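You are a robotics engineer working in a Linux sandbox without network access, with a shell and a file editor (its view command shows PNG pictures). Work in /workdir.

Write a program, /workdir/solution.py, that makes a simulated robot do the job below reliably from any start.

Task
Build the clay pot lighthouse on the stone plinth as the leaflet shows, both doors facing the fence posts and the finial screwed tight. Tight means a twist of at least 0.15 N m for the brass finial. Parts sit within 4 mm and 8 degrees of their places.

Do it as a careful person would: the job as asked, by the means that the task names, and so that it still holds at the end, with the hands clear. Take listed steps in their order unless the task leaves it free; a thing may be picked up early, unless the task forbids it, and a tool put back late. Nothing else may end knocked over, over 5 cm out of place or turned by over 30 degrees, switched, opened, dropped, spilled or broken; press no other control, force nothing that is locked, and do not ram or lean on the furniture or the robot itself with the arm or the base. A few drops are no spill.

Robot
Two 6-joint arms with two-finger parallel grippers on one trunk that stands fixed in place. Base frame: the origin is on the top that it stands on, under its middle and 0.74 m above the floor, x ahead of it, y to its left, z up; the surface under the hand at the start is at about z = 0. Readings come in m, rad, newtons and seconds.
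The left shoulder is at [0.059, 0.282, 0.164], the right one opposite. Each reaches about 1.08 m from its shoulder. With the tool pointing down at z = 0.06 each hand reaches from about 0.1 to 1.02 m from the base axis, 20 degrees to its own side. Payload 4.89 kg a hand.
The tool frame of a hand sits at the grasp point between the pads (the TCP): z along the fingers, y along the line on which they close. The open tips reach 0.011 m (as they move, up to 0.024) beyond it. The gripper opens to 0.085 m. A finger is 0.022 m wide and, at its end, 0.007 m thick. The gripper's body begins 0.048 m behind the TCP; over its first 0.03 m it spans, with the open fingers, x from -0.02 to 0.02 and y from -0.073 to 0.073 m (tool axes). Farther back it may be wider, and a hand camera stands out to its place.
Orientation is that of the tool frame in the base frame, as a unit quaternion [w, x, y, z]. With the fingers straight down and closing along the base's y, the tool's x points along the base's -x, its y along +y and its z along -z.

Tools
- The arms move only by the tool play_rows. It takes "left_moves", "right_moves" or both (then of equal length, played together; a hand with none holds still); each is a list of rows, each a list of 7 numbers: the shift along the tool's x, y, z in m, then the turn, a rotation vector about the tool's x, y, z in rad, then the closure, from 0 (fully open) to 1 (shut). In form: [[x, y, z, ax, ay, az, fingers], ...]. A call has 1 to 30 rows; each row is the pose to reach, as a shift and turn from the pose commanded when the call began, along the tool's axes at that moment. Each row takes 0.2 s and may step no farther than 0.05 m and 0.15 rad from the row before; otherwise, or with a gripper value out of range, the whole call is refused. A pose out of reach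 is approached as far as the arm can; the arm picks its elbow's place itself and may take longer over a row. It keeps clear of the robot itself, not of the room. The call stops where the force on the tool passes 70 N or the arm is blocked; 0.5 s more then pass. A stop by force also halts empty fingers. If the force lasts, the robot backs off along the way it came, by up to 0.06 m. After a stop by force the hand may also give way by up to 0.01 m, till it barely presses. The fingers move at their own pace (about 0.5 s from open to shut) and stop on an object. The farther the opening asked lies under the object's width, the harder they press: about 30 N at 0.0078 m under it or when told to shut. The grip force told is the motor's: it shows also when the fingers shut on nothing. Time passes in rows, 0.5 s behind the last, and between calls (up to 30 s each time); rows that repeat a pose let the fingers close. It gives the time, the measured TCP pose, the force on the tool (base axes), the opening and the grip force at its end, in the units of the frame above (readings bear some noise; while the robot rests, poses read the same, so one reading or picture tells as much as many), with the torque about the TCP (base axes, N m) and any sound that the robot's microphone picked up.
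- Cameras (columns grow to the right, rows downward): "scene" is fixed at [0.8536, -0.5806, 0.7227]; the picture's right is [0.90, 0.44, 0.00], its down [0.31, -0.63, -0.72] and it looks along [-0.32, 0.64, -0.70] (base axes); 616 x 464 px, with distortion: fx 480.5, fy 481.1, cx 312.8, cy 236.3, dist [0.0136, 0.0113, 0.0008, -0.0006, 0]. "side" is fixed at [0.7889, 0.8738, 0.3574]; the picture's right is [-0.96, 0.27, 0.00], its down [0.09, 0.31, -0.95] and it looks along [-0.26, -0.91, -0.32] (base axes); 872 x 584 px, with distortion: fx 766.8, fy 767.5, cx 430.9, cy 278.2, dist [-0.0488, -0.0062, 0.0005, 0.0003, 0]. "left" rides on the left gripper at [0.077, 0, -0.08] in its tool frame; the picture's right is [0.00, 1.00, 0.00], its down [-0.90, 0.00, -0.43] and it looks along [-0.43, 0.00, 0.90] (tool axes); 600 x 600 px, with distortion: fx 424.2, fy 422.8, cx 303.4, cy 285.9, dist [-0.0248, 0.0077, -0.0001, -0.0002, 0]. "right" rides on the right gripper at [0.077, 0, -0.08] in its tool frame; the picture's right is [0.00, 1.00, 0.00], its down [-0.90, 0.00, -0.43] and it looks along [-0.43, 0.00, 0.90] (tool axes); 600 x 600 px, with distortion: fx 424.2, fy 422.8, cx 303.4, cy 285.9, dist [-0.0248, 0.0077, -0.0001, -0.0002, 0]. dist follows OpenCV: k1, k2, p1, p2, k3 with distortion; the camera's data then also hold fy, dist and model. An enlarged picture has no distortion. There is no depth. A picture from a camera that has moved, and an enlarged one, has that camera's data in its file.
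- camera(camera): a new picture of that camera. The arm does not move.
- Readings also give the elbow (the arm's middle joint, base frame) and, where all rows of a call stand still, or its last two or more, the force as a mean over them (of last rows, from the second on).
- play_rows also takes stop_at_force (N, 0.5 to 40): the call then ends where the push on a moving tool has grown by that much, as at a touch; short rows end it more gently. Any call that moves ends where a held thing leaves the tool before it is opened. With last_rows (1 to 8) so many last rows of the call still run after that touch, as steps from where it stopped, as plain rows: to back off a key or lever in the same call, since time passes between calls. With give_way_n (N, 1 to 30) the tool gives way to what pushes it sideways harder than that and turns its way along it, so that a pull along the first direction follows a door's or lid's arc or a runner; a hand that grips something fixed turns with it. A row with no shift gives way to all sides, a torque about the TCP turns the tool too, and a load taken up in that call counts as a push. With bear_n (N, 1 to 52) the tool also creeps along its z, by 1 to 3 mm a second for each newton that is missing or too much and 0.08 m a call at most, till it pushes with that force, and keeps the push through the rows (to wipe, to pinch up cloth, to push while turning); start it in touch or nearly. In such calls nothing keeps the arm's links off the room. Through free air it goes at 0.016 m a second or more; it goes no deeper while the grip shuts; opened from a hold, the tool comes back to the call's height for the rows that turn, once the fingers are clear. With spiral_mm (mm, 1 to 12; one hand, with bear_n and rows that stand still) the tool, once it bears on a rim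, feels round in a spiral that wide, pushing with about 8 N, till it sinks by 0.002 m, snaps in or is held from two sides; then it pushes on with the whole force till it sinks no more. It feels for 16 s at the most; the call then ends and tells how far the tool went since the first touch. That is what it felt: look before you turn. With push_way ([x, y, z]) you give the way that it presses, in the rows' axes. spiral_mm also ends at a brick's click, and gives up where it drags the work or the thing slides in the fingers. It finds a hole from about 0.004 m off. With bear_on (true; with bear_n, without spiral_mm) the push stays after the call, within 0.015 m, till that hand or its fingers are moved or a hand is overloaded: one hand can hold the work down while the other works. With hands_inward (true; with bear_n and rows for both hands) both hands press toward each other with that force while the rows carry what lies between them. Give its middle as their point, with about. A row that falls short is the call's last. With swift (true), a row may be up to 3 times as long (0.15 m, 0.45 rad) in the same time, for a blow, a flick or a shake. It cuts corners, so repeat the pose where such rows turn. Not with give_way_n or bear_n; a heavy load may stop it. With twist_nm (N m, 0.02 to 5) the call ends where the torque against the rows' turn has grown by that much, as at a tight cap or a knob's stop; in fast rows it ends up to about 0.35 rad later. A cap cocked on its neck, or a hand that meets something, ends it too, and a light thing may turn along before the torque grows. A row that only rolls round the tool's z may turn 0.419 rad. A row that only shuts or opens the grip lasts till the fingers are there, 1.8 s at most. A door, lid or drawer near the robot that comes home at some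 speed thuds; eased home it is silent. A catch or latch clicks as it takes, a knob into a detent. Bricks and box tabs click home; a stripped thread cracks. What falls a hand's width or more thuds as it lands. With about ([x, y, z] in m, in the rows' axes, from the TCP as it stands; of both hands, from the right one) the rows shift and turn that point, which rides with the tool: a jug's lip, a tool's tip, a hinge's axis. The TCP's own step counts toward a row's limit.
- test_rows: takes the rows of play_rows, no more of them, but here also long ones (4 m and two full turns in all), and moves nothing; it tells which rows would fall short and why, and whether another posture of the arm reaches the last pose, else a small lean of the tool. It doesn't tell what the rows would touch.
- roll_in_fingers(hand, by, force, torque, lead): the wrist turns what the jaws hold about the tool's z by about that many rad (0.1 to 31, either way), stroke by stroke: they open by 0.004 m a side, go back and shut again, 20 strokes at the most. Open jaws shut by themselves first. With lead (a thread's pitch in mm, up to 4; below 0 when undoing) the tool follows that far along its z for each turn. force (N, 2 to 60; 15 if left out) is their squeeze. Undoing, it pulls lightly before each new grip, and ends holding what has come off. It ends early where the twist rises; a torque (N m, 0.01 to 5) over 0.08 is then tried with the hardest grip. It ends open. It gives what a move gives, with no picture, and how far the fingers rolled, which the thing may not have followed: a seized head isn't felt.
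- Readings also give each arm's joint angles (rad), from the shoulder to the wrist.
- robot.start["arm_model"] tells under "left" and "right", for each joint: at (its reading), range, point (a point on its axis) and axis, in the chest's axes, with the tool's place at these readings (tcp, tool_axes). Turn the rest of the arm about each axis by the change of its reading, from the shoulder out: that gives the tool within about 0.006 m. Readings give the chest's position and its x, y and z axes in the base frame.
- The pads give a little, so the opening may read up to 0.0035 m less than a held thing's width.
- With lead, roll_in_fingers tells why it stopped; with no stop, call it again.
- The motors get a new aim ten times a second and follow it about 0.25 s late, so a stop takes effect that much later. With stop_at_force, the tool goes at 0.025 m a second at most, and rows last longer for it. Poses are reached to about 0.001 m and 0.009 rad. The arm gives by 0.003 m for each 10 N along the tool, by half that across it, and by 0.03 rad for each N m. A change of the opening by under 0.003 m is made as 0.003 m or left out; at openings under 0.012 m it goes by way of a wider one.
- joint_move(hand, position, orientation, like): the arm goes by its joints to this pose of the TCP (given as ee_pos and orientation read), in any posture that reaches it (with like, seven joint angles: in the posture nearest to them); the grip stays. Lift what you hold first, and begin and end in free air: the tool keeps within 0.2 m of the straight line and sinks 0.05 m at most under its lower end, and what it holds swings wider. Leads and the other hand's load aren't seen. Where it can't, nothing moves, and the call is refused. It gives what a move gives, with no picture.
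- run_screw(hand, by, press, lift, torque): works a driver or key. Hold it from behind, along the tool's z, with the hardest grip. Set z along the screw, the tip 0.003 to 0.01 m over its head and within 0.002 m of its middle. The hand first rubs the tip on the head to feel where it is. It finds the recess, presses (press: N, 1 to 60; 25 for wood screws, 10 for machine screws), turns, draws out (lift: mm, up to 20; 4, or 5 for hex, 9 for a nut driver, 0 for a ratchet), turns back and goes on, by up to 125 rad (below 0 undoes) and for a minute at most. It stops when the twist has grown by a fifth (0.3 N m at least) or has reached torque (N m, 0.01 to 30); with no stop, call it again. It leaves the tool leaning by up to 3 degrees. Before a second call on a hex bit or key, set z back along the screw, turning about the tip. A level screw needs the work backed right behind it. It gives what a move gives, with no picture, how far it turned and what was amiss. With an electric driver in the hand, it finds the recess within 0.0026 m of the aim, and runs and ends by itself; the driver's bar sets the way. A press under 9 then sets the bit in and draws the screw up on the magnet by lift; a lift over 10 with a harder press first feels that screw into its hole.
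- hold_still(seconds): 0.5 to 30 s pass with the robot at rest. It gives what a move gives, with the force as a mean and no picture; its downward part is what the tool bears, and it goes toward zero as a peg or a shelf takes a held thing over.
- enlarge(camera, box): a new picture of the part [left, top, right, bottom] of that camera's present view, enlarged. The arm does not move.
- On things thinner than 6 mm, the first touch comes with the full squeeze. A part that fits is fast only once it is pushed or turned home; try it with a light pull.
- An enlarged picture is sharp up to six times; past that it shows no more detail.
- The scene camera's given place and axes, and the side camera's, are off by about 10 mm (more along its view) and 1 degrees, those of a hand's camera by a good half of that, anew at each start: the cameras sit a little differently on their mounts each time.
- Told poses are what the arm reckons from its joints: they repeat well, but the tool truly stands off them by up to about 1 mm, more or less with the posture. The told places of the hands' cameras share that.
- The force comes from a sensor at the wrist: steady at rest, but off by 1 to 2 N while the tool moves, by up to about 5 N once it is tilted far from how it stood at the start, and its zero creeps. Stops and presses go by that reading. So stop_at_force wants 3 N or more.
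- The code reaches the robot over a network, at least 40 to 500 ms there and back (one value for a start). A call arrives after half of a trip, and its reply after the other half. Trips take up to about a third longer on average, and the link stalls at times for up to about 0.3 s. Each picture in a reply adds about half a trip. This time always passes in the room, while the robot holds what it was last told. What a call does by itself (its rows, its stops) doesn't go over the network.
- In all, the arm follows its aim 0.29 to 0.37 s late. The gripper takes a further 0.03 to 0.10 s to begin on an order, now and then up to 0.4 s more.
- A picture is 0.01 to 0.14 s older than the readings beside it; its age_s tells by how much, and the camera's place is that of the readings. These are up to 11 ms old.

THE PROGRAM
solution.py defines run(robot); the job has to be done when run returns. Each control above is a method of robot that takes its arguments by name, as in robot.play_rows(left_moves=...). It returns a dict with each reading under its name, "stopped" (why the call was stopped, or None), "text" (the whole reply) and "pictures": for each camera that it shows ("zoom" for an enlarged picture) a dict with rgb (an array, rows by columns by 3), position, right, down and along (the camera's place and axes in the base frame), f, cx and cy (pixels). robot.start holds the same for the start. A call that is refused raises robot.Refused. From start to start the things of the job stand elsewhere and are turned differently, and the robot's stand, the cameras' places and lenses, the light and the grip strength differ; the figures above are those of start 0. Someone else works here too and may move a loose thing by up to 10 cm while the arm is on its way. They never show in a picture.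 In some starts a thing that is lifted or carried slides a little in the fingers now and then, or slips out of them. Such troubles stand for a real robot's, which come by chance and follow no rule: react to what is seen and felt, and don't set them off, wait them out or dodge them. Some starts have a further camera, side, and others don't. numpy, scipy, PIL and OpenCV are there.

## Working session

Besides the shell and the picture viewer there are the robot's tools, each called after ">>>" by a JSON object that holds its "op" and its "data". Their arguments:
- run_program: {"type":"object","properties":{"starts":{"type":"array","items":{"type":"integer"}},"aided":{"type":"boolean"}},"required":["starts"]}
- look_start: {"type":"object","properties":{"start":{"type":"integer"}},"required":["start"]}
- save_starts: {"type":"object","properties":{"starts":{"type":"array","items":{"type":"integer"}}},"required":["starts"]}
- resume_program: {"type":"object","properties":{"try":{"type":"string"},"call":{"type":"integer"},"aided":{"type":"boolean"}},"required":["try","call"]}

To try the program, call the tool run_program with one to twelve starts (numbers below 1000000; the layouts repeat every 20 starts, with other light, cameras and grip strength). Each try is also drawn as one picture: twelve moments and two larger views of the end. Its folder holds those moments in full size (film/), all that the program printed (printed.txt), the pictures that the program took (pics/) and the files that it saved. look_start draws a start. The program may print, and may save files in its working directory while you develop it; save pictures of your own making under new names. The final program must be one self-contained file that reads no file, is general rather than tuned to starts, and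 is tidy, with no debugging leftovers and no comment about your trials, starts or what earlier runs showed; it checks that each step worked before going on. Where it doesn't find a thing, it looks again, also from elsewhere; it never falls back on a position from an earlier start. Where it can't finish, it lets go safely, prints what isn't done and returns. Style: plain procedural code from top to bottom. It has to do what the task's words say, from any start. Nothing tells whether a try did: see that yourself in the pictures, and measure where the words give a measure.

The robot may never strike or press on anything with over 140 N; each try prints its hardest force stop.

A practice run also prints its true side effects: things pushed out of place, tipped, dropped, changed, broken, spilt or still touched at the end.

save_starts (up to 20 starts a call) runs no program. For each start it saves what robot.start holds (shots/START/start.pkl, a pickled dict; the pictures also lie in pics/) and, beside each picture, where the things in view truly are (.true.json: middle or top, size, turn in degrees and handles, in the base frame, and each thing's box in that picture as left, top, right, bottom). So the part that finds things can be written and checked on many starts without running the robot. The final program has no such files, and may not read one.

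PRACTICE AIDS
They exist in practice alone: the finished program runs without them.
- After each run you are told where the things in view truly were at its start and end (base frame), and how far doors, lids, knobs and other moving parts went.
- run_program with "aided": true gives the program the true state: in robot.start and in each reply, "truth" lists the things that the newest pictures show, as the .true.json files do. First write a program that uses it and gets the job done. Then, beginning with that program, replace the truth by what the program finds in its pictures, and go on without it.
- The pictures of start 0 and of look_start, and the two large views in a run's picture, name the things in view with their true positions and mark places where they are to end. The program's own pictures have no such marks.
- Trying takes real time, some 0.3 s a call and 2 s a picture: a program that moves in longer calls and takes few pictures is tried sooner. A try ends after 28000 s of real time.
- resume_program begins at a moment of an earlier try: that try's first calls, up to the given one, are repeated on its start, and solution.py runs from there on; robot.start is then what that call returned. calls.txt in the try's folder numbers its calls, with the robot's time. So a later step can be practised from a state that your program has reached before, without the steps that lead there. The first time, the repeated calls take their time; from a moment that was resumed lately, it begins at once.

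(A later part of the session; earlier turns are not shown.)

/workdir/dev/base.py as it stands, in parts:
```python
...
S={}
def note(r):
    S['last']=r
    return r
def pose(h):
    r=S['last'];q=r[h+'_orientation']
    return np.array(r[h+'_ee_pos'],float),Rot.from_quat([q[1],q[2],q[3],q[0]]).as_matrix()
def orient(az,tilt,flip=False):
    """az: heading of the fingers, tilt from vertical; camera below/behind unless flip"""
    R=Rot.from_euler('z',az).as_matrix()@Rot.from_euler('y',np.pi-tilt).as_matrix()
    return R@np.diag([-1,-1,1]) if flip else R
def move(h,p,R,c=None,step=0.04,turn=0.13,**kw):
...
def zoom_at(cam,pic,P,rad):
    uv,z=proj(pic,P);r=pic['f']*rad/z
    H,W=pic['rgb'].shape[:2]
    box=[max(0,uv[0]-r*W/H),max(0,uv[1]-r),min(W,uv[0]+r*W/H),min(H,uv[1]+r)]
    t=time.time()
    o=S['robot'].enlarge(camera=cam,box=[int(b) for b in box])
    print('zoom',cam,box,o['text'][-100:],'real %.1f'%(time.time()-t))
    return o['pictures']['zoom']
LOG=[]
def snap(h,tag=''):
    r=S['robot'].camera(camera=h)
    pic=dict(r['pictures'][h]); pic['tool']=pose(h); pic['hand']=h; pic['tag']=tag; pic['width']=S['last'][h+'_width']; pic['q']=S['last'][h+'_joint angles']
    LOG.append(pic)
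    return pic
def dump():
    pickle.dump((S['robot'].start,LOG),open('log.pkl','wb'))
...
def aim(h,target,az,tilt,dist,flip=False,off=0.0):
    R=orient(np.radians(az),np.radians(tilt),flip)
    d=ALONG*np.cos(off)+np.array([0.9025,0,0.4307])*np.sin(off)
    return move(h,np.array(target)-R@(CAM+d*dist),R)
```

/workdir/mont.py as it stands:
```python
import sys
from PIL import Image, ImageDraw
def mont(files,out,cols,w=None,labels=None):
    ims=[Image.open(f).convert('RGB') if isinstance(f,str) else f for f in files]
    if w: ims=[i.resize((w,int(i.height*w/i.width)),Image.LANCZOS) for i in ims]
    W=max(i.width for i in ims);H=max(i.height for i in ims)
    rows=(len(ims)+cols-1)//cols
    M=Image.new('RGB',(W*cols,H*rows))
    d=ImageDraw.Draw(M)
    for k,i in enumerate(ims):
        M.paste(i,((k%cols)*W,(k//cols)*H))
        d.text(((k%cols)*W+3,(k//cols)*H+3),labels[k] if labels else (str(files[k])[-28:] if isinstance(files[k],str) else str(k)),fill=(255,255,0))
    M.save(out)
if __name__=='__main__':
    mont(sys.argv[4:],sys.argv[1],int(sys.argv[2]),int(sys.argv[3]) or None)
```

```bash
cd /workdir; grep -h -E "^(start|end)" runs/00[5-8]*/printed.txt; cat runs/005*/printed.txt | cut -c1-220
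```

```text
start 1798120959.9990757
end 1798121047.4395037 87.4404284954071
start 1798120961.0008447
end 1798121021.212955 60.21211099624634
start 1798120956.8885145
end 1798121021.6462588 64.7577452659607
start 1798120960.7828717
end 1798121029.4693248 68.68645358085632
start 1798120959.9990757
move left 10 t 2.7 real 3.4 err [-0.4  0.3 -0.3] rot [-0.004 -0.004 -0.002] F [0.2, -0.4, 0.3] w 0.0851 0.0 q [-0.881, -0.274, 0.0, 1.669, 1.393, 1.567, -0.883] None []
move right 4 t 4.2 real 3.2 err [-0.8092  0.1     0.0386] rot [-0.0002 -0.0043 -0.002 ] F [0.0, -0.3, -0.1] w 0.0851 0.2 q [0.059, -0.075, 0.0, 1.408, 1.166, 1.56, 0.059] None []
move right 11 t 7.2 real 6.4 err [ 0.6945 -0.3427  0.1355] rot [-0.0067  0.0048  0.0004] F [0.0, -0.1, -0.2] w 0.0851 0.0 q [-0.002, -0.208, 0.0, 1.621, 1.41, 1.576, -1.4] None []
move right 7 t 9.5 real 4.7 err [-0.5996  1.3348  0.8832] rot [ 0.0045 -0.0066  0.0004] F [0.4, -0.5, -0.8] w 0.0851 0.1 q [0.503, 0.531, 0.0, 0.716, 0.894, 1.707, -0.346] None []
move right 9 t 12.2 real 5.8 err [-0.2652 -1.7012  1.9254] rot [0.0045 0.0034 0.0039] F [-0.2, 0.6, 0.2] w 0.0851 0.1 q [-0.093, -1.009, 0.0, 2.206, 1.559, 1.319, -0.572] None []
move right 14 t 15.9 real 12.8 err [ 0.5182  0.0641 -0.399 ] rot [-0.0026  0.0067 -0.0009] F [0.0, -0.7, -0.1] w 0.0851 0.0 q [0.279, -0.105, 0.0, 1.489, 1.377, 1.571, 1.503] None []
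move right 12 t 19.1 real 6.5 err [-0.1 -0.2 -0.9] rot [ 0.002 -0.002 -0.002] F [-0.3, -0.2, -0.3] w 0.0851 0.1 q [-0.881, -0.274, 0.0, 1.67, 1.396, 1.567, -0.88] None []
move left 8 t 21.6 real 4.6 err [ 0.0908 -0.7     0.7386] rot [ 0.002  -0.0023 -0.0002] F [-1.0, -0.5, 0.1] w 0.0851 0.1 q [-0.122, -0.12, 0.0, 1.449, 1.155, 1.593, -0.12] None []
move left 11 t 24.6 real 3.5 err [ 0.0945  0.5427 -0.0645] rot [-0.0002  0.0028  0.0024] F [0.3, -0.1, 0.6] w 0.0851 0.0 q [-0.211, -0.255, 0.0, 1.66, 1.401, 1.571, -1.604] None []
move left 7 t 27.0 real 2.1 err [-0.6996 -0.3348  0.1832] rot [ 0.0004  0.0002 -0.0027] F [-1.6, -1.1, 1.2] w 0.0851 0.1 q [0.393, 0.379, 0.0, 0.948, 0.983, 1.747, -0.454] None []
move left 9 t 30.2 real 3.7 err [ 9.9348 -6.7988  0.9254] rot [ 0.0155  0.0227 -0.0135] F [3.1, 0.8, -0.3] w 0.0851 0.0 q [-0.927, -1.152, 0.0, 2.101, 0.998, 1.164, -1.454] None []
move left 14 t 33.9 real 4.3 err [-0.5818 -0.2641  0.801 ] rot [0.0005 0.0028 0.0009] F [0.2, 0.2, 0.4] w 0.0851 0.0 q [0.093, -0.202, 0.0, 1.567, 1.365, 1.573, 1.316] None []
move left 10 t 36.7 real 3.0 err [-0.1  1.  -0.2] rot [-0.004 -0.002  0.002] F [0.6, 0.0, 0.2] w 0.0851 0.0 q [-0.883, -0.274, 0.0, 1.669, 1.395, 1.567, -0.881] None []
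end 1798121047.4395037 87.4404284954071
start 1798120961.0008447
move left 6 t 2.0 real 1.8 err [-0.2  0.   0.4] rot [0.004 0.002 0.   ] F [0.4, 0.2, 1.3] w 0.0852 0.1 q [2.958, -1.356, 0.0, 1.215, -0.141, 1.567, 2.958] None []
move right 7 t 4.4 real 2.2 err [-0.5092 -0.3     0.3386] rot [ 0.     -0.0043  0.    ] F [0.8, -0.8, -0.2] w 0.0852 0.0 q [0.058, -0.073, 0.0, 1.407, 1.164, 1.56, 0.056] None []
move right 11 t 8.2 real 3.4 err [-0.0055 -0.3427 -0.2645] rot [0.0002 0.0028 0.0004] F [-0.2, 0.1, -0.4] w 0.0852 0.0 q [-0.005, -0.211, 0.0, 1.627, 1.412, 1.569, -1.401] None []
move right 7 t 11.2 real 2.7 err [0.4004 1.2348 0.2832] rot [ 0.0004 -0.0015  0.0029] F [0.6, -1.1, -1.4] w 0.0852 0.1 q [0.503, 0.538, 0.0, 0.707, 0.885, 1.707, -0.349] None []
move right 9 t 14.8 real 2.8 err [-0.7652  0.2988  0.3254] rot [ 0.0006  0.0003 -0.0032] F [0.0, 0.2, 1.1] w 0.0852 0.0 q [-0.066, -1.005, 0.0, 2.215, 1.578, 1.332, -0.543] None []
move right 14 t 19.1 real 4.6 err [-0.1818 -0.1359  0.101 ] rot [ 0.0011  0.0016 -0.0037] F [0.2, -0.6, -0.3] w 0.0852 0.2 q [0.278, -0.11, 0.0, 1.492, 1.381, 1.569, 1.504] None []
move right 12 t 23.1 real 2.9 err [ 1.8 -0.4  1. ] rot [-0.     0.004  0.002] F [-0.3, -0.6, 0.2] w 0.0852 0.0 q [-0.873, -0.267, 0.0, 1.66, 1.391, 1.573, -0.876] None []
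move left 8 t 24.2 real 6.0 err [-59.3092 278.5    -24.3614] rot [ 0.     -0.1745  0.    ] F [0.0, 0.4, 0.5] w 0.0852 0.1 q [2.962, -1.358, 0.0, 1.22, -0.14, 1.571, 2.962] None []
move left 11 t 26.1 real 1.7 err [-57.3055 250.4427   2.3355] rot [-0.0022  0.0075  1.3863] F [0.3, -0.3, 0.8] w 0.0852 0.0 q [2.958, -1.356, 0.0, 1.21, -0.141, 1.578, 2.95] None []
move left 13 t 27.9 real 1.2 err [-134.2996  493.6652    5.5832] rot [-0.173  -0.3518  0.8531] F [0.3, -0.4, 0.3] w 0.0852 0.0 q [2.958, -1.356, 0.0, 1.21, -0.141, 1.578, 2.95] None []
move left 9 t 29.7 real 1.9 err [140.5348 293.5012  52.6254] rot [0.1068 0.4216 0.4955] F [0.3, 0.1, -1.0] w 0.0852 0.0 q [2.96, -1.36, 0.0, 1.223, -0.138, 1.583, 2.943] None []
move left 10 t 31.5 real 1.5 err [-45.1818 365.2359 -17.999 ] rot [-0.008  -0.0108 -1.2297] F [0.0, -0.2, -0.3] w 0.0852 0.1 q [2.96, -1.36, 0.0, 1.223, -0.138, 1.583, 2.953] None []
move left 1 t 33.3 real 1.6 err [ 0.4 -0.5  0.6] rot [0. 0. 0.] F [0.0, 0.1, -0.1] w 0.0852 0.1 q [2.958, -1.356, 0.0, 1.213, -0.143, 1.571, 2.958] None []
end 1798121021.212955 60.21211099624634
start 1798120956.8885145
move left 11 t 2.9 real 2.8 err [-0.8  0.5 -0.2] rot [-0.004 -0.002 -0.002] F [0.1, -0.5, 0.0] w 0.0851 0.0 q [-0.883, -0.274, 0.0, 1.669, 1.393, 1.567, -0.883] None []
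move right 3 t 4.1 real 1.2 err [-0.3092 -0.3     0.1386] rot [-0.002  -0.0064  0.0002] F [-0.8, 0.1, 0.1] w 0.0851 0.1 q [0.059, -0.073, 0.0, 1.408, 1.168, 1.562, 0.058] None []
move right 11 t 7.1 real 2.3 err [-0.0055  0.0573  0.1355] rot [ 0.0048  0.0067 -0.0024] F [-0.6, -0.2, 0.1] w 0.0851 0.0 q [-0.007, -0.209, 0.0, 1.623, 1.407, 1.566, -1.401] None []
move right 7 t 9.4 real 2.5 err [-0.2996  0.6348 -1.4168] rot [-0.0028  0.0017  0.0055] F [-0.5, 0.3, 0.0] w 0.0851 0.1 q [0.503, 0.532, 0.0, 0.717, 0.89, 1.709, -0.349] None []
move right 9 t 11.9 real 2.5 err [-0.6652  0.6988 -0.3746] rot [-0.0018 -0.0089 -0.0002] F [1.3, 0.4, 0.3] w 0.0851 0.1 q [-0.058, -1.009, 0.0, 2.22, 1.592, 1.337, -0.539] None []
move right 14 t 15.5 real 3.0 err [ 1.0182 -0.8359 -1.099 ] rot [ 0.003   0.0077 -0.0037] F [-0.3, 0.0, -0.2] w 0.0851 0.1 q [0.274, -0.106, 0.0, 1.492, 1.379, 1.566, 1.499] None []
move right 12 t 18.8 real 2.6 err [ 0.1 -0.2  0.7] rot [ 0.002 -0.006  0.006] F [-0.9, 0.6, 0.9] w 0.0851 0.1 q [-0.881, -0.276, 0.0, 1.667, 1.395, 1.567, -0.887] None []
move left 8 t 21.0 real 2.7 err [ 0.2908 -0.1    -0.0614] rot [0.0062 0.0037 0.0015] F [0.1, -0.2, 0.4] w 0.0851 0.1 q [-0.12, -0.117, 0.0, 1.447, 1.154, 1.597, -0.119] None []
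move left 11 t 24.0 real 3.0 err [ 0.2945  0.2427 -0.2645] rot [-0.0072  0.0008 -0.0032] F [0.6, -0.6, 0.8] w 0.0851 0.1 q [-0.215, -0.257, 0.0, 1.66, 1.4, 1.564, -1.614] None []
move left 7 t 26.3 real 2.5 err [ 0.1004 -0.1348  0.1832] rot [ 0.0025 -0.0055 -0.0011] F [-0.2, 0.0, 0.2] w 0.0851 0.0 q [0.394, 0.377, 0.0, 0.951, 0.99, 1.751, -0.449] None []
move left 9 t 29.4 real 3.6 err [ 8.0348 -6.3988  1.7254] rot [ 0.0116  0.0177 -0.0117] F [1.4, -0.9, 0.3] w 0.0851 0.1 q [-1.063, -1.183, 0.0, 2.075, 0.881, 1.155, -1.599] None []
move left 14 t 33.1 real 3.7 err [ 0.1182  0.5359 -0.499 ] rot [0.0033 0.0023 0.0064] F [-0.1, 0.0, 0.1] w 0.0851 0.0 q [0.094, -0.201, 0.0, 1.569, 1.367, 1.576, 1.321] None []
move left 10 t 35.8 real 3.2 err [-0.6  0.6 -1.4] rot [-0.008 -0.004 -0.002] F [0.4, 0.0, 0.2] w 0.0851 0.2 q [-0.885, -0.274, 0.0, 1.67, 1.393, 1.562, -0.887] None []
end 1798121021.6462588 64.7577452659607
start 1798120960.7828717
move left 11 t 3.1 real 2.6 err [-0.3  0.  -0.1] rot [-0.004  0.    -0.   ] F [0.1, -0.9, -0.2] w 0.0852 0.0 q [-0.88, -0.272, 0.0, 1.667, 1.391, 1.569, -0.88] None []
move right 7 t 5.2 real 2.3 err [-0.6092 -0.4    -0.5614] rot [ 0.004  -0.0043 -0.0003] F [0.3, -1.2, -0.1] w 0.0852 0.0 q [0.056, -0.075, 0.0, 1.412, 1.168, 1.559, 0.056] None []
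move right 11 t 8.3 real 3.2 err [0.6945 0.0573 0.5355] rot [0.0002 0.0028 0.0004] F [0.4, 0.0, 0.0] w 0.0852 0.1 q [-0.003, -0.208, 0.0, 1.621, 1.408, 1.571, -1.4] None []
move right 7 t 10.6 real 2.8 err [-0.8996  0.2348 -1.1168] rot [-0.0078  0.0011  0.0016] F [0.3, -0.7, 0.8] w 0.0852 0.0 q [0.504, 0.538, 0.0, 0.712, 0.883, 1.712, -0.342] None []
move right 9 t 13.3 real 3.1 err [ 0.0348  0.5988 -1.4746] rot [ 0.0043  0.0017 -0.0028] F [0.6, -1.1, -0.6] w 0.0852 0.0 q [-0.065, -1.004, 0.0, 2.218, 1.583, 1.332, -0.539] None []
move right 14 t 17.0 real 4.1 err [ 0.0182 -0.3359  1.401 ] rot [ 0.      0.     -0.0037] F [0.3, -0.5, 0.3] w 0.0852 0.2 q [0.279, -0.11, 0.0, 1.489, 1.381, 1.571, 1.504] None []
move right 12 t 20.2 real 3.6 err [1.4 0.  0.2] rot [0.002 0.002 0.006] F [0.6, -0.7, 0.8] w 0.0852 0.0 q [-0.874, -0.269, 0.0, 1.663, 1.393, 1.573, -0.881] None []
move left 8 t 22.6 real 2.6 err [ 0.0908 -0.3    -0.2614] rot [ 0.0062 -0.0043  0.0015] F [-1.0, 0.2, 1.0] w 0.0852 0.1 q [-0.12, -0.122, 0.0, 1.452, 1.161, 1.597, -0.119] None []
move left 11 t 25.6 real 2.4 err [-0.2055  0.4427 -0.3645] rot [-0.0056 -0.0005 -0.0032] F [0.2, -0.4, 0.3] w 0.0852 0.1 q [-0.213, -0.258, 0.0, 1.662, 1.403, 1.566, -1.613] None []
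move left 7 t 28.8 real 3.5 err [0.9004 0.6652 0.0832] rot [-0.0033  0.0063 -0.0013] F [-1.3, -1.3, 0.7] w 0.0852 0.0 q [0.389, 0.384, 0.0, 0.941, 0.977, 1.742, -0.456] None []
move left 9 t 32.1 real 3.6 err [ 9.0348 -6.8988  2.0254] rot [ 0.0208  0.0177 -0.0054] F [2.2, 0.6, -1.1] w 0.0852 0.0 q [-0.941, -1.161, 0.0, 2.096, 0.988, 1.164, -1.463] None []
move left 14 t 35.7 real 3.4 err [-0.2818 -0.5641 -0.599 ] rot [ 0.0044  0.0007 -0.0063] F [-0.7, 0.1, -0.8] w 0.0852 0.0 q [0.096, -0.201, 0.0, 1.569, 1.367, 1.574, 1.312] None []
move left 10 t 38.8 real 3.3 err [-1.  -0.1 -1. ] rot [-0.002  0.004  0.006] F [0.1, -0.5, 0.2] w 0.0852 0.0 q [-0.88, -0.274, 0.0, 1.67, 1.393, 1.573, -0.874] None []
end 1798121029.4693248 68.68645358085632
```

```bash
cd /workdir; python3 - <<'E'
import pickle
for s in range(20):
    p=pickle.load(open(f'shots/{s}/start.pkl','rb'))
    print(s,p['left_joint angles'],p['right_joint angles'])
from mont import mont
from PIL import Image
st,L=pickle.load(open('runs/005_start16/log.pkl','rb'))
mont([Image.fromarray(p['rgb']) for p in L],'/tmp/a.png',5,400)
E
```

```text
0 [0.009, -0.019, 0.0, 1.628, 1.611, 1.571, 0.007] [0.182, 0.014, 0.0, 1.621, 1.635, 1.571, 0.183]
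1 [0.031, 0.002, 0.0, 1.723, 1.726, 1.571, 0.031] [0.3, 0.136, 0.0, 1.482, 1.618, 1.571, 0.297]
2 [-0.234, -0.038, 0.0, 1.651, 1.611, 1.571, -0.234] [0.211, 0.206, 0.0, 1.478, 1.682, 1.571, 0.211]
3 [0.084, 0.026, 0.0, 1.531, 1.557, 1.571, 0.084] [0.119, 0.129, 0.0, 1.581, 1.71, 1.571, 0.119]
4 [-0.049, 0.255, 0.0, 1.422, 1.676, 1.571, -0.049] [0.271, 0.272, 0.0, 1.426, 1.698, 1.571, 0.271]
5 [-0.279, 0.01, 0.0, 1.553, 1.566, 1.571, -0.278] [0.225, 0.068, 0.0, 1.66, 1.73, 1.571, 0.225]
6 [0.023, 0.201, 0.0, 1.421, 1.621, 1.571, 0.023] [0.185, 0.024, 0.0, 1.689, 1.716, 1.571, 0.185]
7 [-0.141, -0.166, 0.0, 1.763, 1.597, 1.571, -0.143] [0.3, 0.143, 0.0, 1.543, 1.689, 1.569, 0.302]
8 [-0.328, -0.182, 0.0, 1.955, 1.775, 1.571, -0.328] [0.255, 0.342, 0.0, 1.412, 1.754, 1.571, 0.253]
9 [0.112, -0.054, 0.0, 1.7, 1.646, 1.571, 0.112] [0.072, 0.084, 0.0, 1.649, 1.733, 1.571, 0.072]
10 [2.445, -1.471, 0.0, 1.063, -0.407, 1.571, 2.445] [0.007, 0.255, 0.0, 1.473, 1.728, 1.571, 0.007]
11 [0.148, -0.023, 0.0, 1.653, 1.63, 1.571, 0.147] [0.159, -0.003, 0.0, 1.693, 1.688, 1.573, 0.159]
12 [-0.295, 0.091, 0.0, 1.655, 1.747, 1.571, -0.295] [0.298, 0.138, 0.0, 1.456, 1.59, 1.569, 0.297]
13 [-0.321, 0.175, 0.0, 1.634, 1.808, 1.571, -0.321] [0.192, 0.194, 0.0, 1.517, 1.709, 1.571, 0.192]
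14 [0.197, 0.037, 0.0, 1.669, 1.707, 1.571, 0.197] [0.084, 0.084, 0.0, 1.58, 1.665, 1.571, 0.084]
15 [-0.353, 0.024, 0.0, 1.7, 1.724, 1.571, -0.351] [0.44, 0.311, 0.0, 1.443, 1.756, 1.571, 0.442]
16 [0.103, -0.038, 0.0, 1.85, 1.812, 1.571, 0.103] [0.162, -0.007, 0.0, 1.588, 1.581, 1.571, 0.162]
17 [-0.346, -0.442, 0.0, 2.108, 1.667, 1.571, -0.346] [0.393, 0.241, 0.0, 1.297, 1.538, 1.571, 0.393]
18 [-0.03, 0.014, 0.0, 1.583, 1.597, 1.571, -0.031] [0.25, 0.093, 0.0, 1.63, 1.721, 1.573, 0.248]
19 [-0.096, -0.052, 0.0, 1.611, 1.559, 1.571, -0.096] [0.33, 0.176, 0.0, 1.517, 1.693, 1.569, 0.33]
```

View /tmp/a.png

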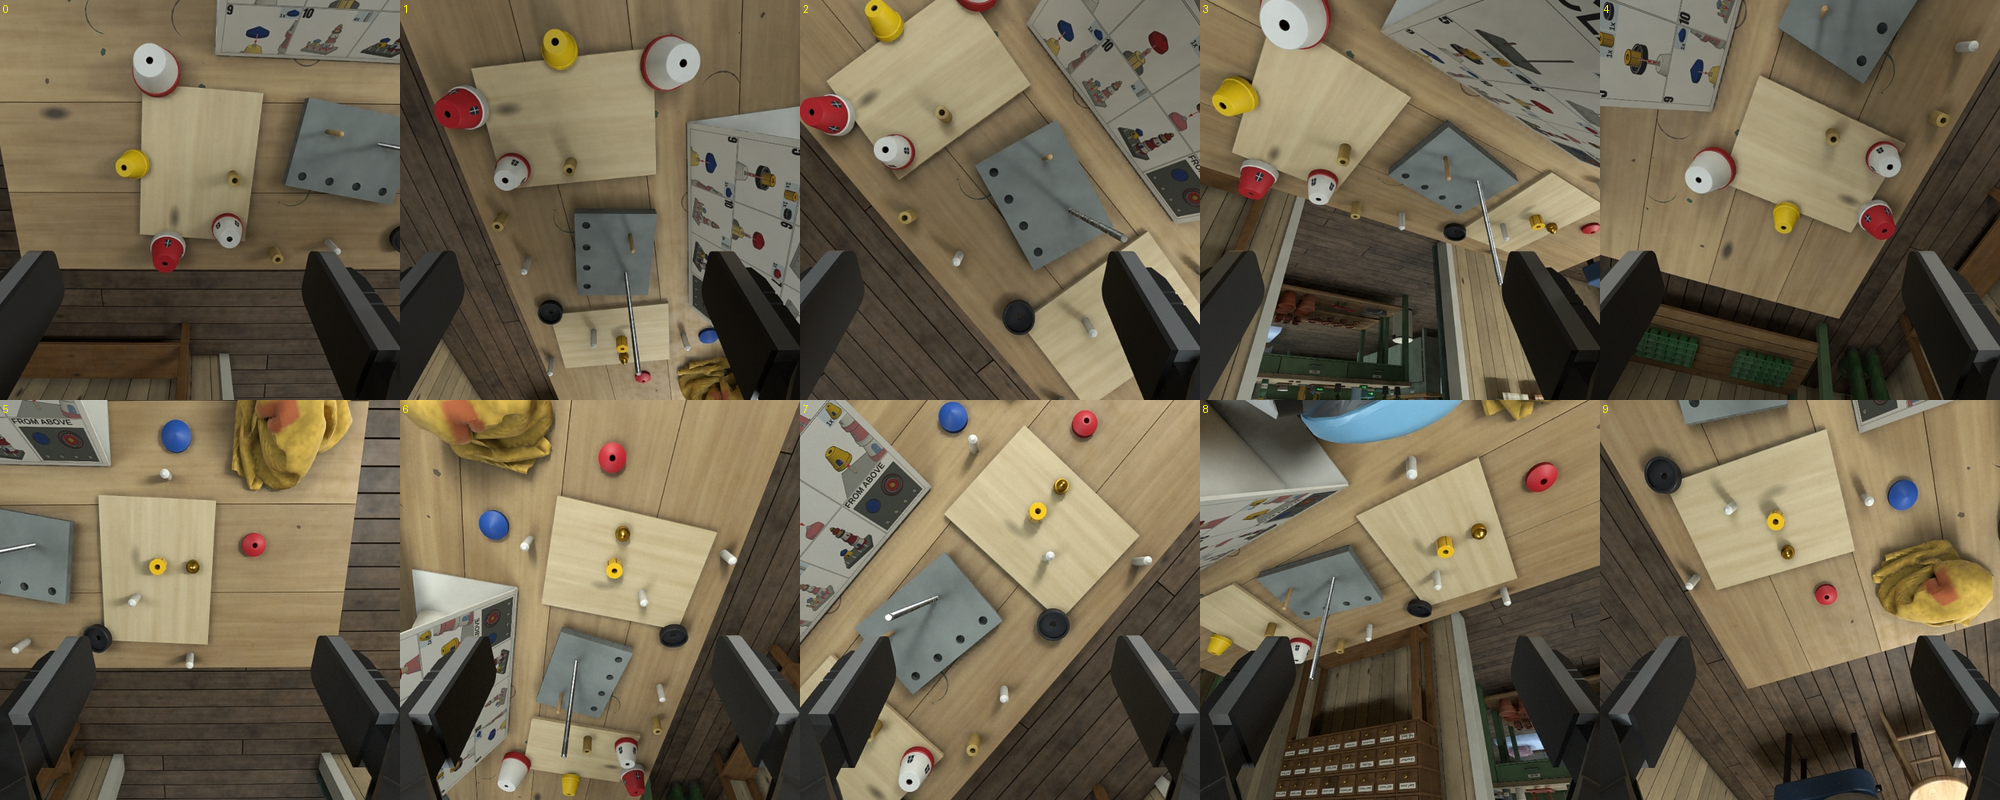

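```bash
cd /workdir; sed -i 's/^def note(r):/import builtins\n_F=open("trace.txt","a")\ndef print(*a):\n    builtins.print(*a,file=_F,flush=True)\ndef note(r):/' dev/base.py
cat dev/base.py > solution.py; cat >> solution.py <<'E'
def run(robot):
    S['robot']=robot; note(robot.start)
    side=robot.start['pictures']['side']
    T=robot.start['truth']
    right=side['position'][1]<0
    seen=set()
    move('left',[0.40,0.62,0.40],orient(0,0))
    move('right',[0.40,-0.62,0.40],orient(0,0))
    h='right' if right else 'left'; s=-1 if right else 1
    for t in T:
        c=np.array(t['centre'])
        if t['name'] in seen or t['tilt'] or (c[1]<0.1)!=right: continue
        seen.add(t['name'])
        rad=max(t['size'])*0.6+0.015
        if t['name']=='stone plinth': rad=0.15
        z=dict(zoom_at('side',side,c,rad)); z['tag']=t; z['hand']='side'; LOG.append(z)
        if t['name']=='stone plinth': c=c*[1,1,0]+[0,0,0.03]
        aim(h,c,0,-25,0.22 if rad<0.1 else 0.36,off=0.0)
        pic=snap(h,t)
        z=dict(zoom_at(h,pic,c,rad-0.008)); z['tag']=t; z['hand']=h; z['tool']=pose(h); LOG.append(z)
        p,R=pose(h); move(h,[p[0],p[1],0.3],R)
        if t['name']=='stone plinth': move(h,[0.40,s*0.62,0.40],orient(0,0))
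        else: move(h,[0.40,s*0.52,0.33],R)
    dump()
E
```

```text
(no output)
```

>>> {"op": "run_program", "data": {"starts": [2,7,9], "aided": true}}

```text
start 2: the program ran to its end; ended at 42 s after 32 calls; force stops 0; side effects: none; picture: runs/006_start2/film.png
truly, at the start (base frame, m): stone plinth middle [0.446, 0.014, 0.112], turned 86.0 degrees; white tower pot middle [0.296, -0.309, 0.033], turned -159.0 degrees; cane spacer middle [0.56, -0.17, 0.027], turned 164.0 degrees; red tower pot middle [0.607, -0.333, 0.037], turned -85.0 degrees; cane spacer middle [0.608, -0.168, 0.027], turned -177.0 degrees; small tower pot middle [0.606, -0.02, 0.026], turned 47.0 degrees; gallery saucer middle [0.466, 0.421, 0.007], turned -39.0 degrees; lantern bead middle [0.48, 0.255, 0.022], turned 90.0 degrees; lantern roof middle [0.616, 0.4, 0.008], turned -92.0 degrees; cottage pot middle [0.449, -0.155, 0.03], turned -117.0 degrees; cottage roof middle [0.609, 0.081, 0.012], turned 40.0 degrees; fence post middle [0.67, 0.068, 0.022], turned -136.0 degrees; fence post middle [0.665, 0.274, 0.022], turned 112.0 degrees; fence post middle [0.678, 0.103, 0.022], turned 161.0 degrees; fence post middle [0.616, 0.215, 0.031], turned -112.0 degrees; brass finial middle [0.48, 0.315, 0.021], turned 90.0 degrees
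truly, at the end (base frame, m): stone plinth middle [0.446, 0.014, 0.112], turned 86.0 degrees; white tower pot middle [0.296, -0.309, 0.033], turned -159.0 degrees; cane spacer middle [0.56, -0.17, 0.027], turned 164.0 degrees; red tower pot middle [0.607, -0.333, 0.037], turned -85.0 degrees; cane spacer middle [0.608, -0.168, 0.027], turned -177.0 degrees; small tower pot middle [0.606, -0.02, 0.026], turned 47.0 degrees; gallery saucer middle [0.466, 0.421, 0.007], turned -39.0 degrees; lantern bead middle [0.48, 0.255, 0.022], turned 90.0 degrees; lantern roof middle [0.616, 0.4, 0.008], turned -92.0 degrees; cottage pot middle [0.449, -0.155, 0.03], turned -117.0 degrees; cottage roof middle [0.609, 0.081, 0.012], turned 40.0 degrees; fence post middle [0.67, 0.068, 0.022], turned -136.0 degrees; fence post middle [0.665, 0.274, 0.022], turned 112.0 degrees; fence post middle [0.678, 0.103, 0.022], turned 161.0 degrees; fence post middle [0.616, 0.215, 0.031], turned -112.0 degrees; brass finial middle [0.48, 0.315, 0.021], turned 90.0 degrees

start 7: the program ran to its end; ended at 49 s after 32 calls; force stops 0; side effects: none; picture: runs/006_start7/film.png
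truly, at the start (base frame, m): stone plinth middle [0.462, 0.087, 0.112], turned 98.0 degrees; white tower pot middle [0.381, -0.208, 0.042], turned -73.0 degrees; cane spacer middle [0.449, -0.303, 0.018], turned 130.0 degrees; red tower pot middle [0.654, -0.092, 0.033], turned -86.0 degrees; cane spacer middle [0.602, -0.169, 0.027], turned 119.0 degrees; small tower pot middle [0.591, -0.273, 0.031], turned -38.0 degrees; gallery saucer middle [0.635, 0.038, 0.007], turned 35.0 degrees; lantern bead middle [0.48, 0.355, 0.022], turned 90.0 degrees; lantern roof middle [0.614, 0.366, 0.017], turned 82.0 degrees; cottage pot middle [0.387, -0.066, 0.03], turned 93.0 degrees; cottage roof middle [0.697, 0.294, 0.012], turned 121.0 degrees; fence post middle [0.349, 0.358, 0.022], turned -124.0 degrees; fence post middle [0.566, 0.499, 0.022], turned -6.0 degrees; fence post middle [0.589, 0.472, 0.007], turned 178.0 degrees; fence post middle [0.549, 0.574, 0.022], turned -31.0 degrees; brass finial middle [0.48, 0.415, 0.021], turned 90.0 degrees
truly, at the end (base frame, m): stone plinth middle [0.462, 0.087, 0.112], turned 98.0 degrees; white tower pot middle [0.381, -0.208, 0.042], turned -73.0 degrees; cane spacer middle [0.449, -0.303, 0.018], turned 130.0 degrees; red tower pot middle [0.654, -0.092, 0.033], turned -86.0 degrees; cane spacer middle [0.602, -0.169, 0.027], turned 119.0 degrees; small tower pot middle [0.591, -0.273, 0.031], turned -38.0 degrees; gallery saucer middle [0.635, 0.038, 0.007], turned 35.0 degrees; lantern bead middle [0.482, 0.355, 0.022], turned 90.0 degrees; lantern roof middle [0.616, 0.367, 0.017], turned 82.0 degrees; cottage pot middle [0.387, -0.066, 0.03], turned 93.0 degrees; cottage roof middle [0.697, 0.294, 0.012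], turned 121.0 degrees; fence post middle [0.349, 0.358, 0.022], turned -124.0 degrees; fence post middle [0.566, 0.499, 0.022], turned -6.0 degrees; fence post middle [0.589, 0.473, 0.007], turned 179.0 degrees; fence post middle [0.549, 0.574, 0.022], turned -31.0 degrees; brass finial middle [0.482, 0.415, 0.021], turned 90.0 degrees

start 9: the program ran to its end; ended at 87 s after 44 calls; force stops 0; side effects: none; picture: runs/006_start9/film.png
truly, at the start (base frame, m): stone plinth middle [0.46, 0.013, 0.112], turned 77.0 degrees; white tower pot middle [0.42, -0.295, 0.042], turned 90.0 degrees; cane spacer middle [0.526, -0.187, 0.027], turned 102.0 degrees; red tower pot middle [0.44, -0.198, 0.037], turned -110.0 degrees; cane spacer middle [0.307, -0.312, 0.018], turned 167.0 degrees; small tower pot middle [0.655, -0.313, 0.031], turned 14.0 degrees; gallery saucer middle [0.64, -0.014, 0.007], turned 41.0 degrees; lantern bead middle [0.48, 0.255, 0.022], turned 90.0 degrees; lantern roof middle [0.357, 0.25, 0.014], turned -105.0 degrees; cottage pot middle [0.644, -0.11, 0.021], turned 109.0 degrees; cottage roof middle [0.647, 0.08, 0.012], turned -74.0 degrees; fence post middle [0.43, 0.196, 0.031], turned 146.0 degrees; fence post middle [0.384, 0.19, 0.031], turned -30.0 degrees; fence post middle [0.48, 0.411, 0.022], turned 166.0 degrees; fence post middle [0.528, 0.416, 0.022], turned 24.0 degrees; brass finial middle [0.48, 0.315, 0.021], turned 90.0 degrees
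truly, at the end (base frame, m): stone plinth middle [0.46, 0.013, 0.112], turned 77.0 degrees; white tower pot middle [0.42, -0.295, 0.042], turned 90.0 degrees; cane spacer middle [0.526, -0.187, 0.027], turned 102.0 degrees; red tower pot middle [0.44, -0.198, 0.037], turned -110.0 degrees; cane spacer middle [0.307, -0.312, 0.018], turned 167.0 degrees; small tower pot middle [0.655, -0.313, 0.031], turned 14.0 degrees; gallery saucer middle [0.64, -0.014, 0.007], turned 41.0 degrees; lantern bead middle [0.48, 0.255, 0.022], turned 90.0 degrees; lantern roof middle [0.357, 0.25, 0.014], turned -105.0 degrees; cottage pot middle [0.644, -0.11, 0.021], turned 109.0 degrees; cottage roof middle [0.647, 0.08, 0.012], turned -74.0 degrees; fence post middle [0.43, 0.196, 0.031], turned 146.0 degrees; fence post middle [0.384, 0.19, 0.031], turned -30.0 degrees; fence post middle [0.48, 0.411, 0.022], turned 166.0 degrees; fence post middle [0.528, 0.416, 0.022], turned 24.0 degrees; brass finial middle [0.48, 0.315, 0.021], turned 90.0 degrees
```

```bash
cd /workdir; python3 - <<'E'
import pickle,glob
for f in sorted(glob.glob('runs/006*/log.pkl')):
    st,L=pickle.load(open(f,'rb'))
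    print(f,[(i,p['hand'],p['tag']['name'],round(p['f'])) for i,p in enumerate(L) if 'dist' not in p])
E
```

```text
runs/006_start2/log.pkl [(0, 'side', 'gallery saucer', 6472), (2, 'left', 'gallery saucer', 1623), (3, 'side', 'lantern bead', 10992), (5, 'left', 'lantern bead', 2706), (6, 'side', 'lantern roof', 7348), (8, 'left', 'lantern roof', 2011), (9, 'side', 'fence post', 7650), (11, 'left', 'fence post', 1949), (12, 'side', 'brass finial', 11400), (14, 'left', 'brass finial', 3031)]
runs/006_start7/log.pkl [(0, 'side', 'lantern bead', 10860), (2, 'left', 'lantern bead', 2726), (3, 'side', 'lantern roof', 8218), (5, 'left', 'lantern roof', 2010), (6, 'side', 'cottage roof', 7788), (8, 'left', 'cottage roof', 1809), (9, 'side', 'fence post', 8690), (11, 'left', 'fence post', 1949), (12, 'side', 'brass finial', 11187), (14, 'left', 'brass finial', 3056)]
runs/006_start9/log.pkl [(0, 'side', 'stone plinth', 1954), (2, 'right', 'stone plinth', 749), (3, 'side', 'white tower pot', 4139), (5, 'right', 'white tower pot', 1246), (6, 'side', 'cane spacer', 6828), (8, 'right', 'cane spacer', 2283), (9, 'side', 'red tower pot', 4872), (11, 'right', 'red tower pot', 1398), (12, 'side', 'gallery saucer', 5295), (14, 'right', 'gallery saucer', 1623), (15, 'side', 'cottage pot', 5123), (17, 'right', 'cottage pot', 1700), (18, 'side', 'cottage roof', 6155), (20, 'right', 'cottage roof', 2133)]
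```

```bash
cd /workdir; grep move runs/006_start7/trace.txt | cut -c1-190; python3 - <<'E'
import pickle,glob
from mont import mont
from PIL import Image
A=pickle.load(open('runs/006_start2/log.pkl','rb'))[1]
B=pickle.load(open('runs/006_start7/log.pkl','rb'))[1]
C=pickle.load(open('runs/006_start9/log.pkl','rb'))[1]
mont([Image.fromarray(p['rgb']) for p in (A[0],A[3],A[6],A[9],A[12],B[6],C[3],C[6],C[9],C[15],C[0],C[12])],'/tmp/a.png',3,640)
E
```

```text
move left 8 t 2.5 real 2.5 err [-0.8  0.   0. ] rot [-0.004 -0.002 -0.002] F [-0.2, -0.4, 0.0] w 0.0852 0.0 q [-0.881, -0.276, 0.0, 1.67, 1.393, 1.567, -0.883] None []
move right 14 t 6.3 real 5.5 err [ 0.1 -0.4  1.2] rot [ 0.002 -0.006 -0.002] F [0.2, -0.1, 0.0] w 0.0852 0.1 q [-0.881, -0.274, 0.0, 1.667, 1.393, 1.566, -0.881] None []
move left 10 t 9.9 real 3.1 err [ 0.8892 -0.1    -0.546 ] rot [ 0.0035  0.0012 -0.0028] F [-0.1, 0.2, 0.7] w 0.0852 0.0 q [-0.122, 0.25, 0.0, 1.792, 1.609, 1.628, -0.112] None []
move left 5 t 12.7 real 1.7 err [-0.7  1.2  0.9] rot [ 0.0004 -0.0043  0.0019] F [-0.3, -0.5, 0.2] w 0.0852 0.0 q [-0.126, 0.145, 0.0, 1.484, 1.197, 1.627, -0.113] None []
move left 6 t 14.9 real 2.3 err [ 0.  -0.5 -0.6] rot [-0.0011 -0.      0.0043] F [0.1, -0.2, 0.6] w 0.0852 0.0 q [-0.52, -0.12, 0.0, 1.691, 1.185, 1.784, -0.478] None []
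move left 9 t 18.2 real 2.5 err [-1.0108 -1.     -0.546 ] rot [-0.002   0.0114  0.0004] F [0.2, 0.3, 1.0] w 0.0852 0.1 q [-0.115, 0.55, 0.0, 1.368, 1.475, 1.62, -0.105] None []
move left 5 t 21.0 real 1.6 err [-0.8  0.9  0.5] rot [ 0.     -0.0102  0.    ] F [0.0, -0.1, 0.0] w 0.0852 0.0 q [-0.117, 0.478, 0.0, 1.04, 1.084, 1.62, -0.106] None []
move left 8 t 23.7 real 2.0 err [-0.5  0.   0. ] rot [-0.0035  0.      0.0028] F [0.1, 0.3, 1.1] w 0.0852 0.0 q [-0.524, -0.113, 0.0, 1.682, 1.171, 1.784, -0.478] None []
move left 12 t 27.6 real 2.9 err [-1.3108 -0.4    -0.346 ] rot [ 0.0039  0.0012 -0.0009] F [-0.4, -0.4, 0.9] w 0.0852 0.1 q [-0.009, 0.773, 0.0, 1.004, 1.339, 1.58, -0.005] None []
move left 5 t 30.5 real 3.3 err [0.2 0.4 0.8] rot [-0.     -0.0043 -0.    ] F [-0.5, 0.3, 0.3] w 0.0852 0.0 q [-0.009, 0.782, 0.0, 0.541, 0.89, 1.578, -0.007] None []
move left 11 t 33.6 real 3.9 err [ 0.9  0.7 -0.5] rot [-0.0048  0.0039 -0.003 ] F [0.0, -0.3, 0.5] w 0.0852 0.0 q [-0.522, -0.115, 0.0, 1.686, 1.182, 1.785, -0.482] None []
move left 7 t 36.5 real 1.8 err [-0.5108  0.7    -0.346 ] rot [0.0087 0.0051 0.0022] F [0.1, 0.2, 0.9] w 0.0852 0.0 q [-0.171, -0.056, 0.0, 2.135, 1.644, 1.649, -0.148] None []
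move left 5 t 39.4 real 1.8 err [-0.2  0.6  0.2] rot [-0.0019 -0.0039  0.0004] F [-0.5, -0.2, 0.4] w 0.0852 0.0 q [-0.173, -0.176, 0.0, 1.801, 1.194, 1.648, -0.152] None []
move left 5 t 41.4 real 1.5 err [ 0.1  0.5 -0.6] rot [-0.0072  0.002  -0.0045] F [-0.2, -0.3, 0.9] w 0.0852 0.0 q [-0.52, -0.117, 0.0, 1.688, 1.18, 1.787, -0.478] None []
move left 7 t 44.2 real 2.2 err [ 0.3892  0.6    -0.146 ] rot [0.0033 0.0012 0.0054] F [0.4, -0.1, 0.4] w 0.0852 0.0 q [-0.236, 0.241, 0.0, 1.808, 1.621, 1.67, -0.208] None []
move left 5 t 47.1 real 1.6 err [ 0.1 -0.1 -0.1] rot [-0.0019 -0.0063  0.0004] F [-0.6, 0.7, -0.3] w 0.0852 0.1 q [-0.236, 0.134, 0.0, 1.497, 1.211, 1.669, -0.209] None []
move left 4 t 48.9 real 2.1 err [0.2 0.  0.2] rot [-0.0024 -0.     -0.0015] F [0.4, -0.1, 0.7] w 0.0852 0.1 q [-0.522, -0.12, 0.0, 1.688, 1.182, 1.784, -0.475] None []
```

View /tmp/a.png

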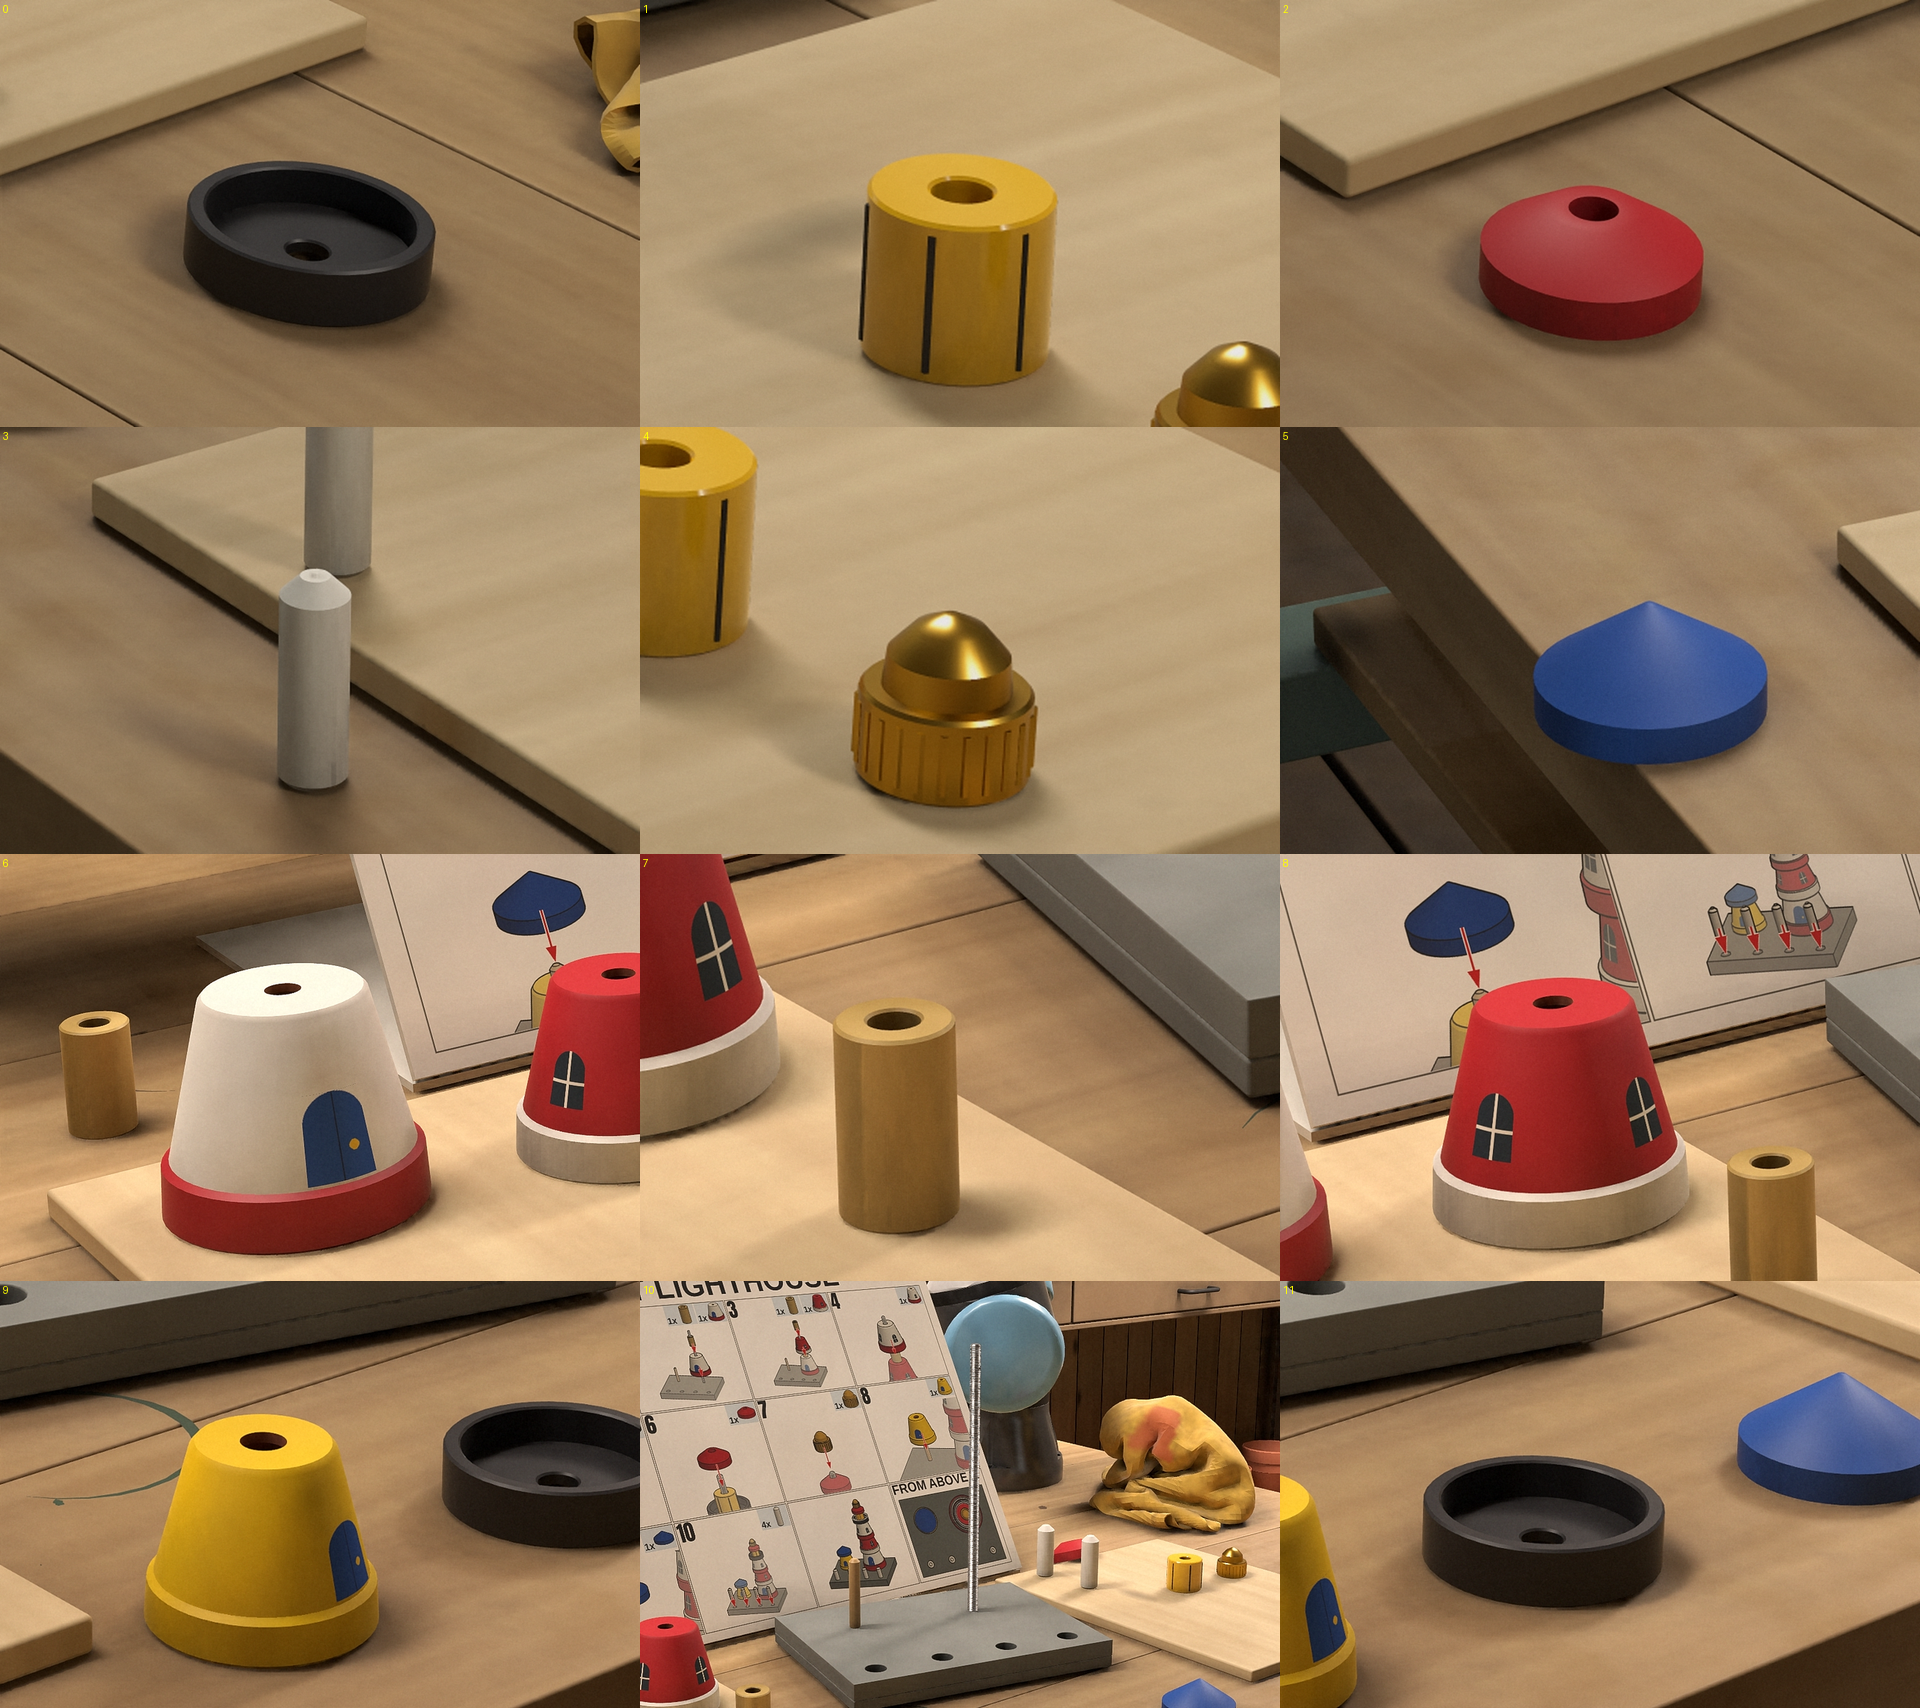

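```bash
cd /workdir; python3 - <<'E'
import pickle,glob
from mont import mont
from PIL import Image
A=pickle.load(open('runs/006_start2/log.pkl','rb'))[1]
B=pickle.load(open('runs/006_start7/log.pkl','rb'))[1]
C=pickle.load(open('runs/006_start9/log.pkl','rb'))[1]
mont([Image.fromarray(p['rgb']) for p in (C[1],C[2],C[5],A[2],A[14],A[10])],'/tmp/a.png',3,600)
for p in (C[1],C[2]): print({k:v for k,v in p.items() if k not in('rgb','tag')})
E
```

```text
{'position': array([0.4564, 0.0129, 0.3888]), 'right': array([-0.0025,  1.    , -0.0021]), 'down': array([1.    , 0.0025, 0.0047]), 'along': array([ 0.0047, -0.0022, -1.    ]), 'f': 424.2, 'cx': 303.4, 'cy': 285.9, 'fy': 422.8, 'dist': array([-0.0248,  0.0077, -0.0001, -0.0002,  0.    ]), 'model': 'radial', 'age_s': 0.088, 'tool': (array([0.492 , 0.0131, 0.2832]), array([[-0.90495541, -0.00564732, -0.42546894],
       [-0.00215974,  0.99996   , -0.00867896],
       [ 0.42550094, -0.00693517, -0.90493141]])), 'hand': 'right', 'width': 0.0851, 'q': [0.487, 0.469, 0.0, 1.108, 1.18, 1.377, 0.443]}
{'position': array([0.4564, 0.0128, 0.3888]), 'right': array([-0.0023,  1.    , -0.0019]), 'down': array([1.    , 0.0023, 0.0049]), 'along': array([ 0.0049, -0.002 , -1.    ]), 'f': 749.4, 'cx': 298.7, 'cy': 296.1, 'age_s': 0.09, 'hand': 'right', 'tool': (array([0.492 , 0.0131, 0.2832]), array([[-0.90495541, -0.00564732, -0.42546894],
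       [-0.00215974,  0.99996   , -0.00867896],
       [ 0.42550094, -0.00693517, -0.90493141]]))}
```

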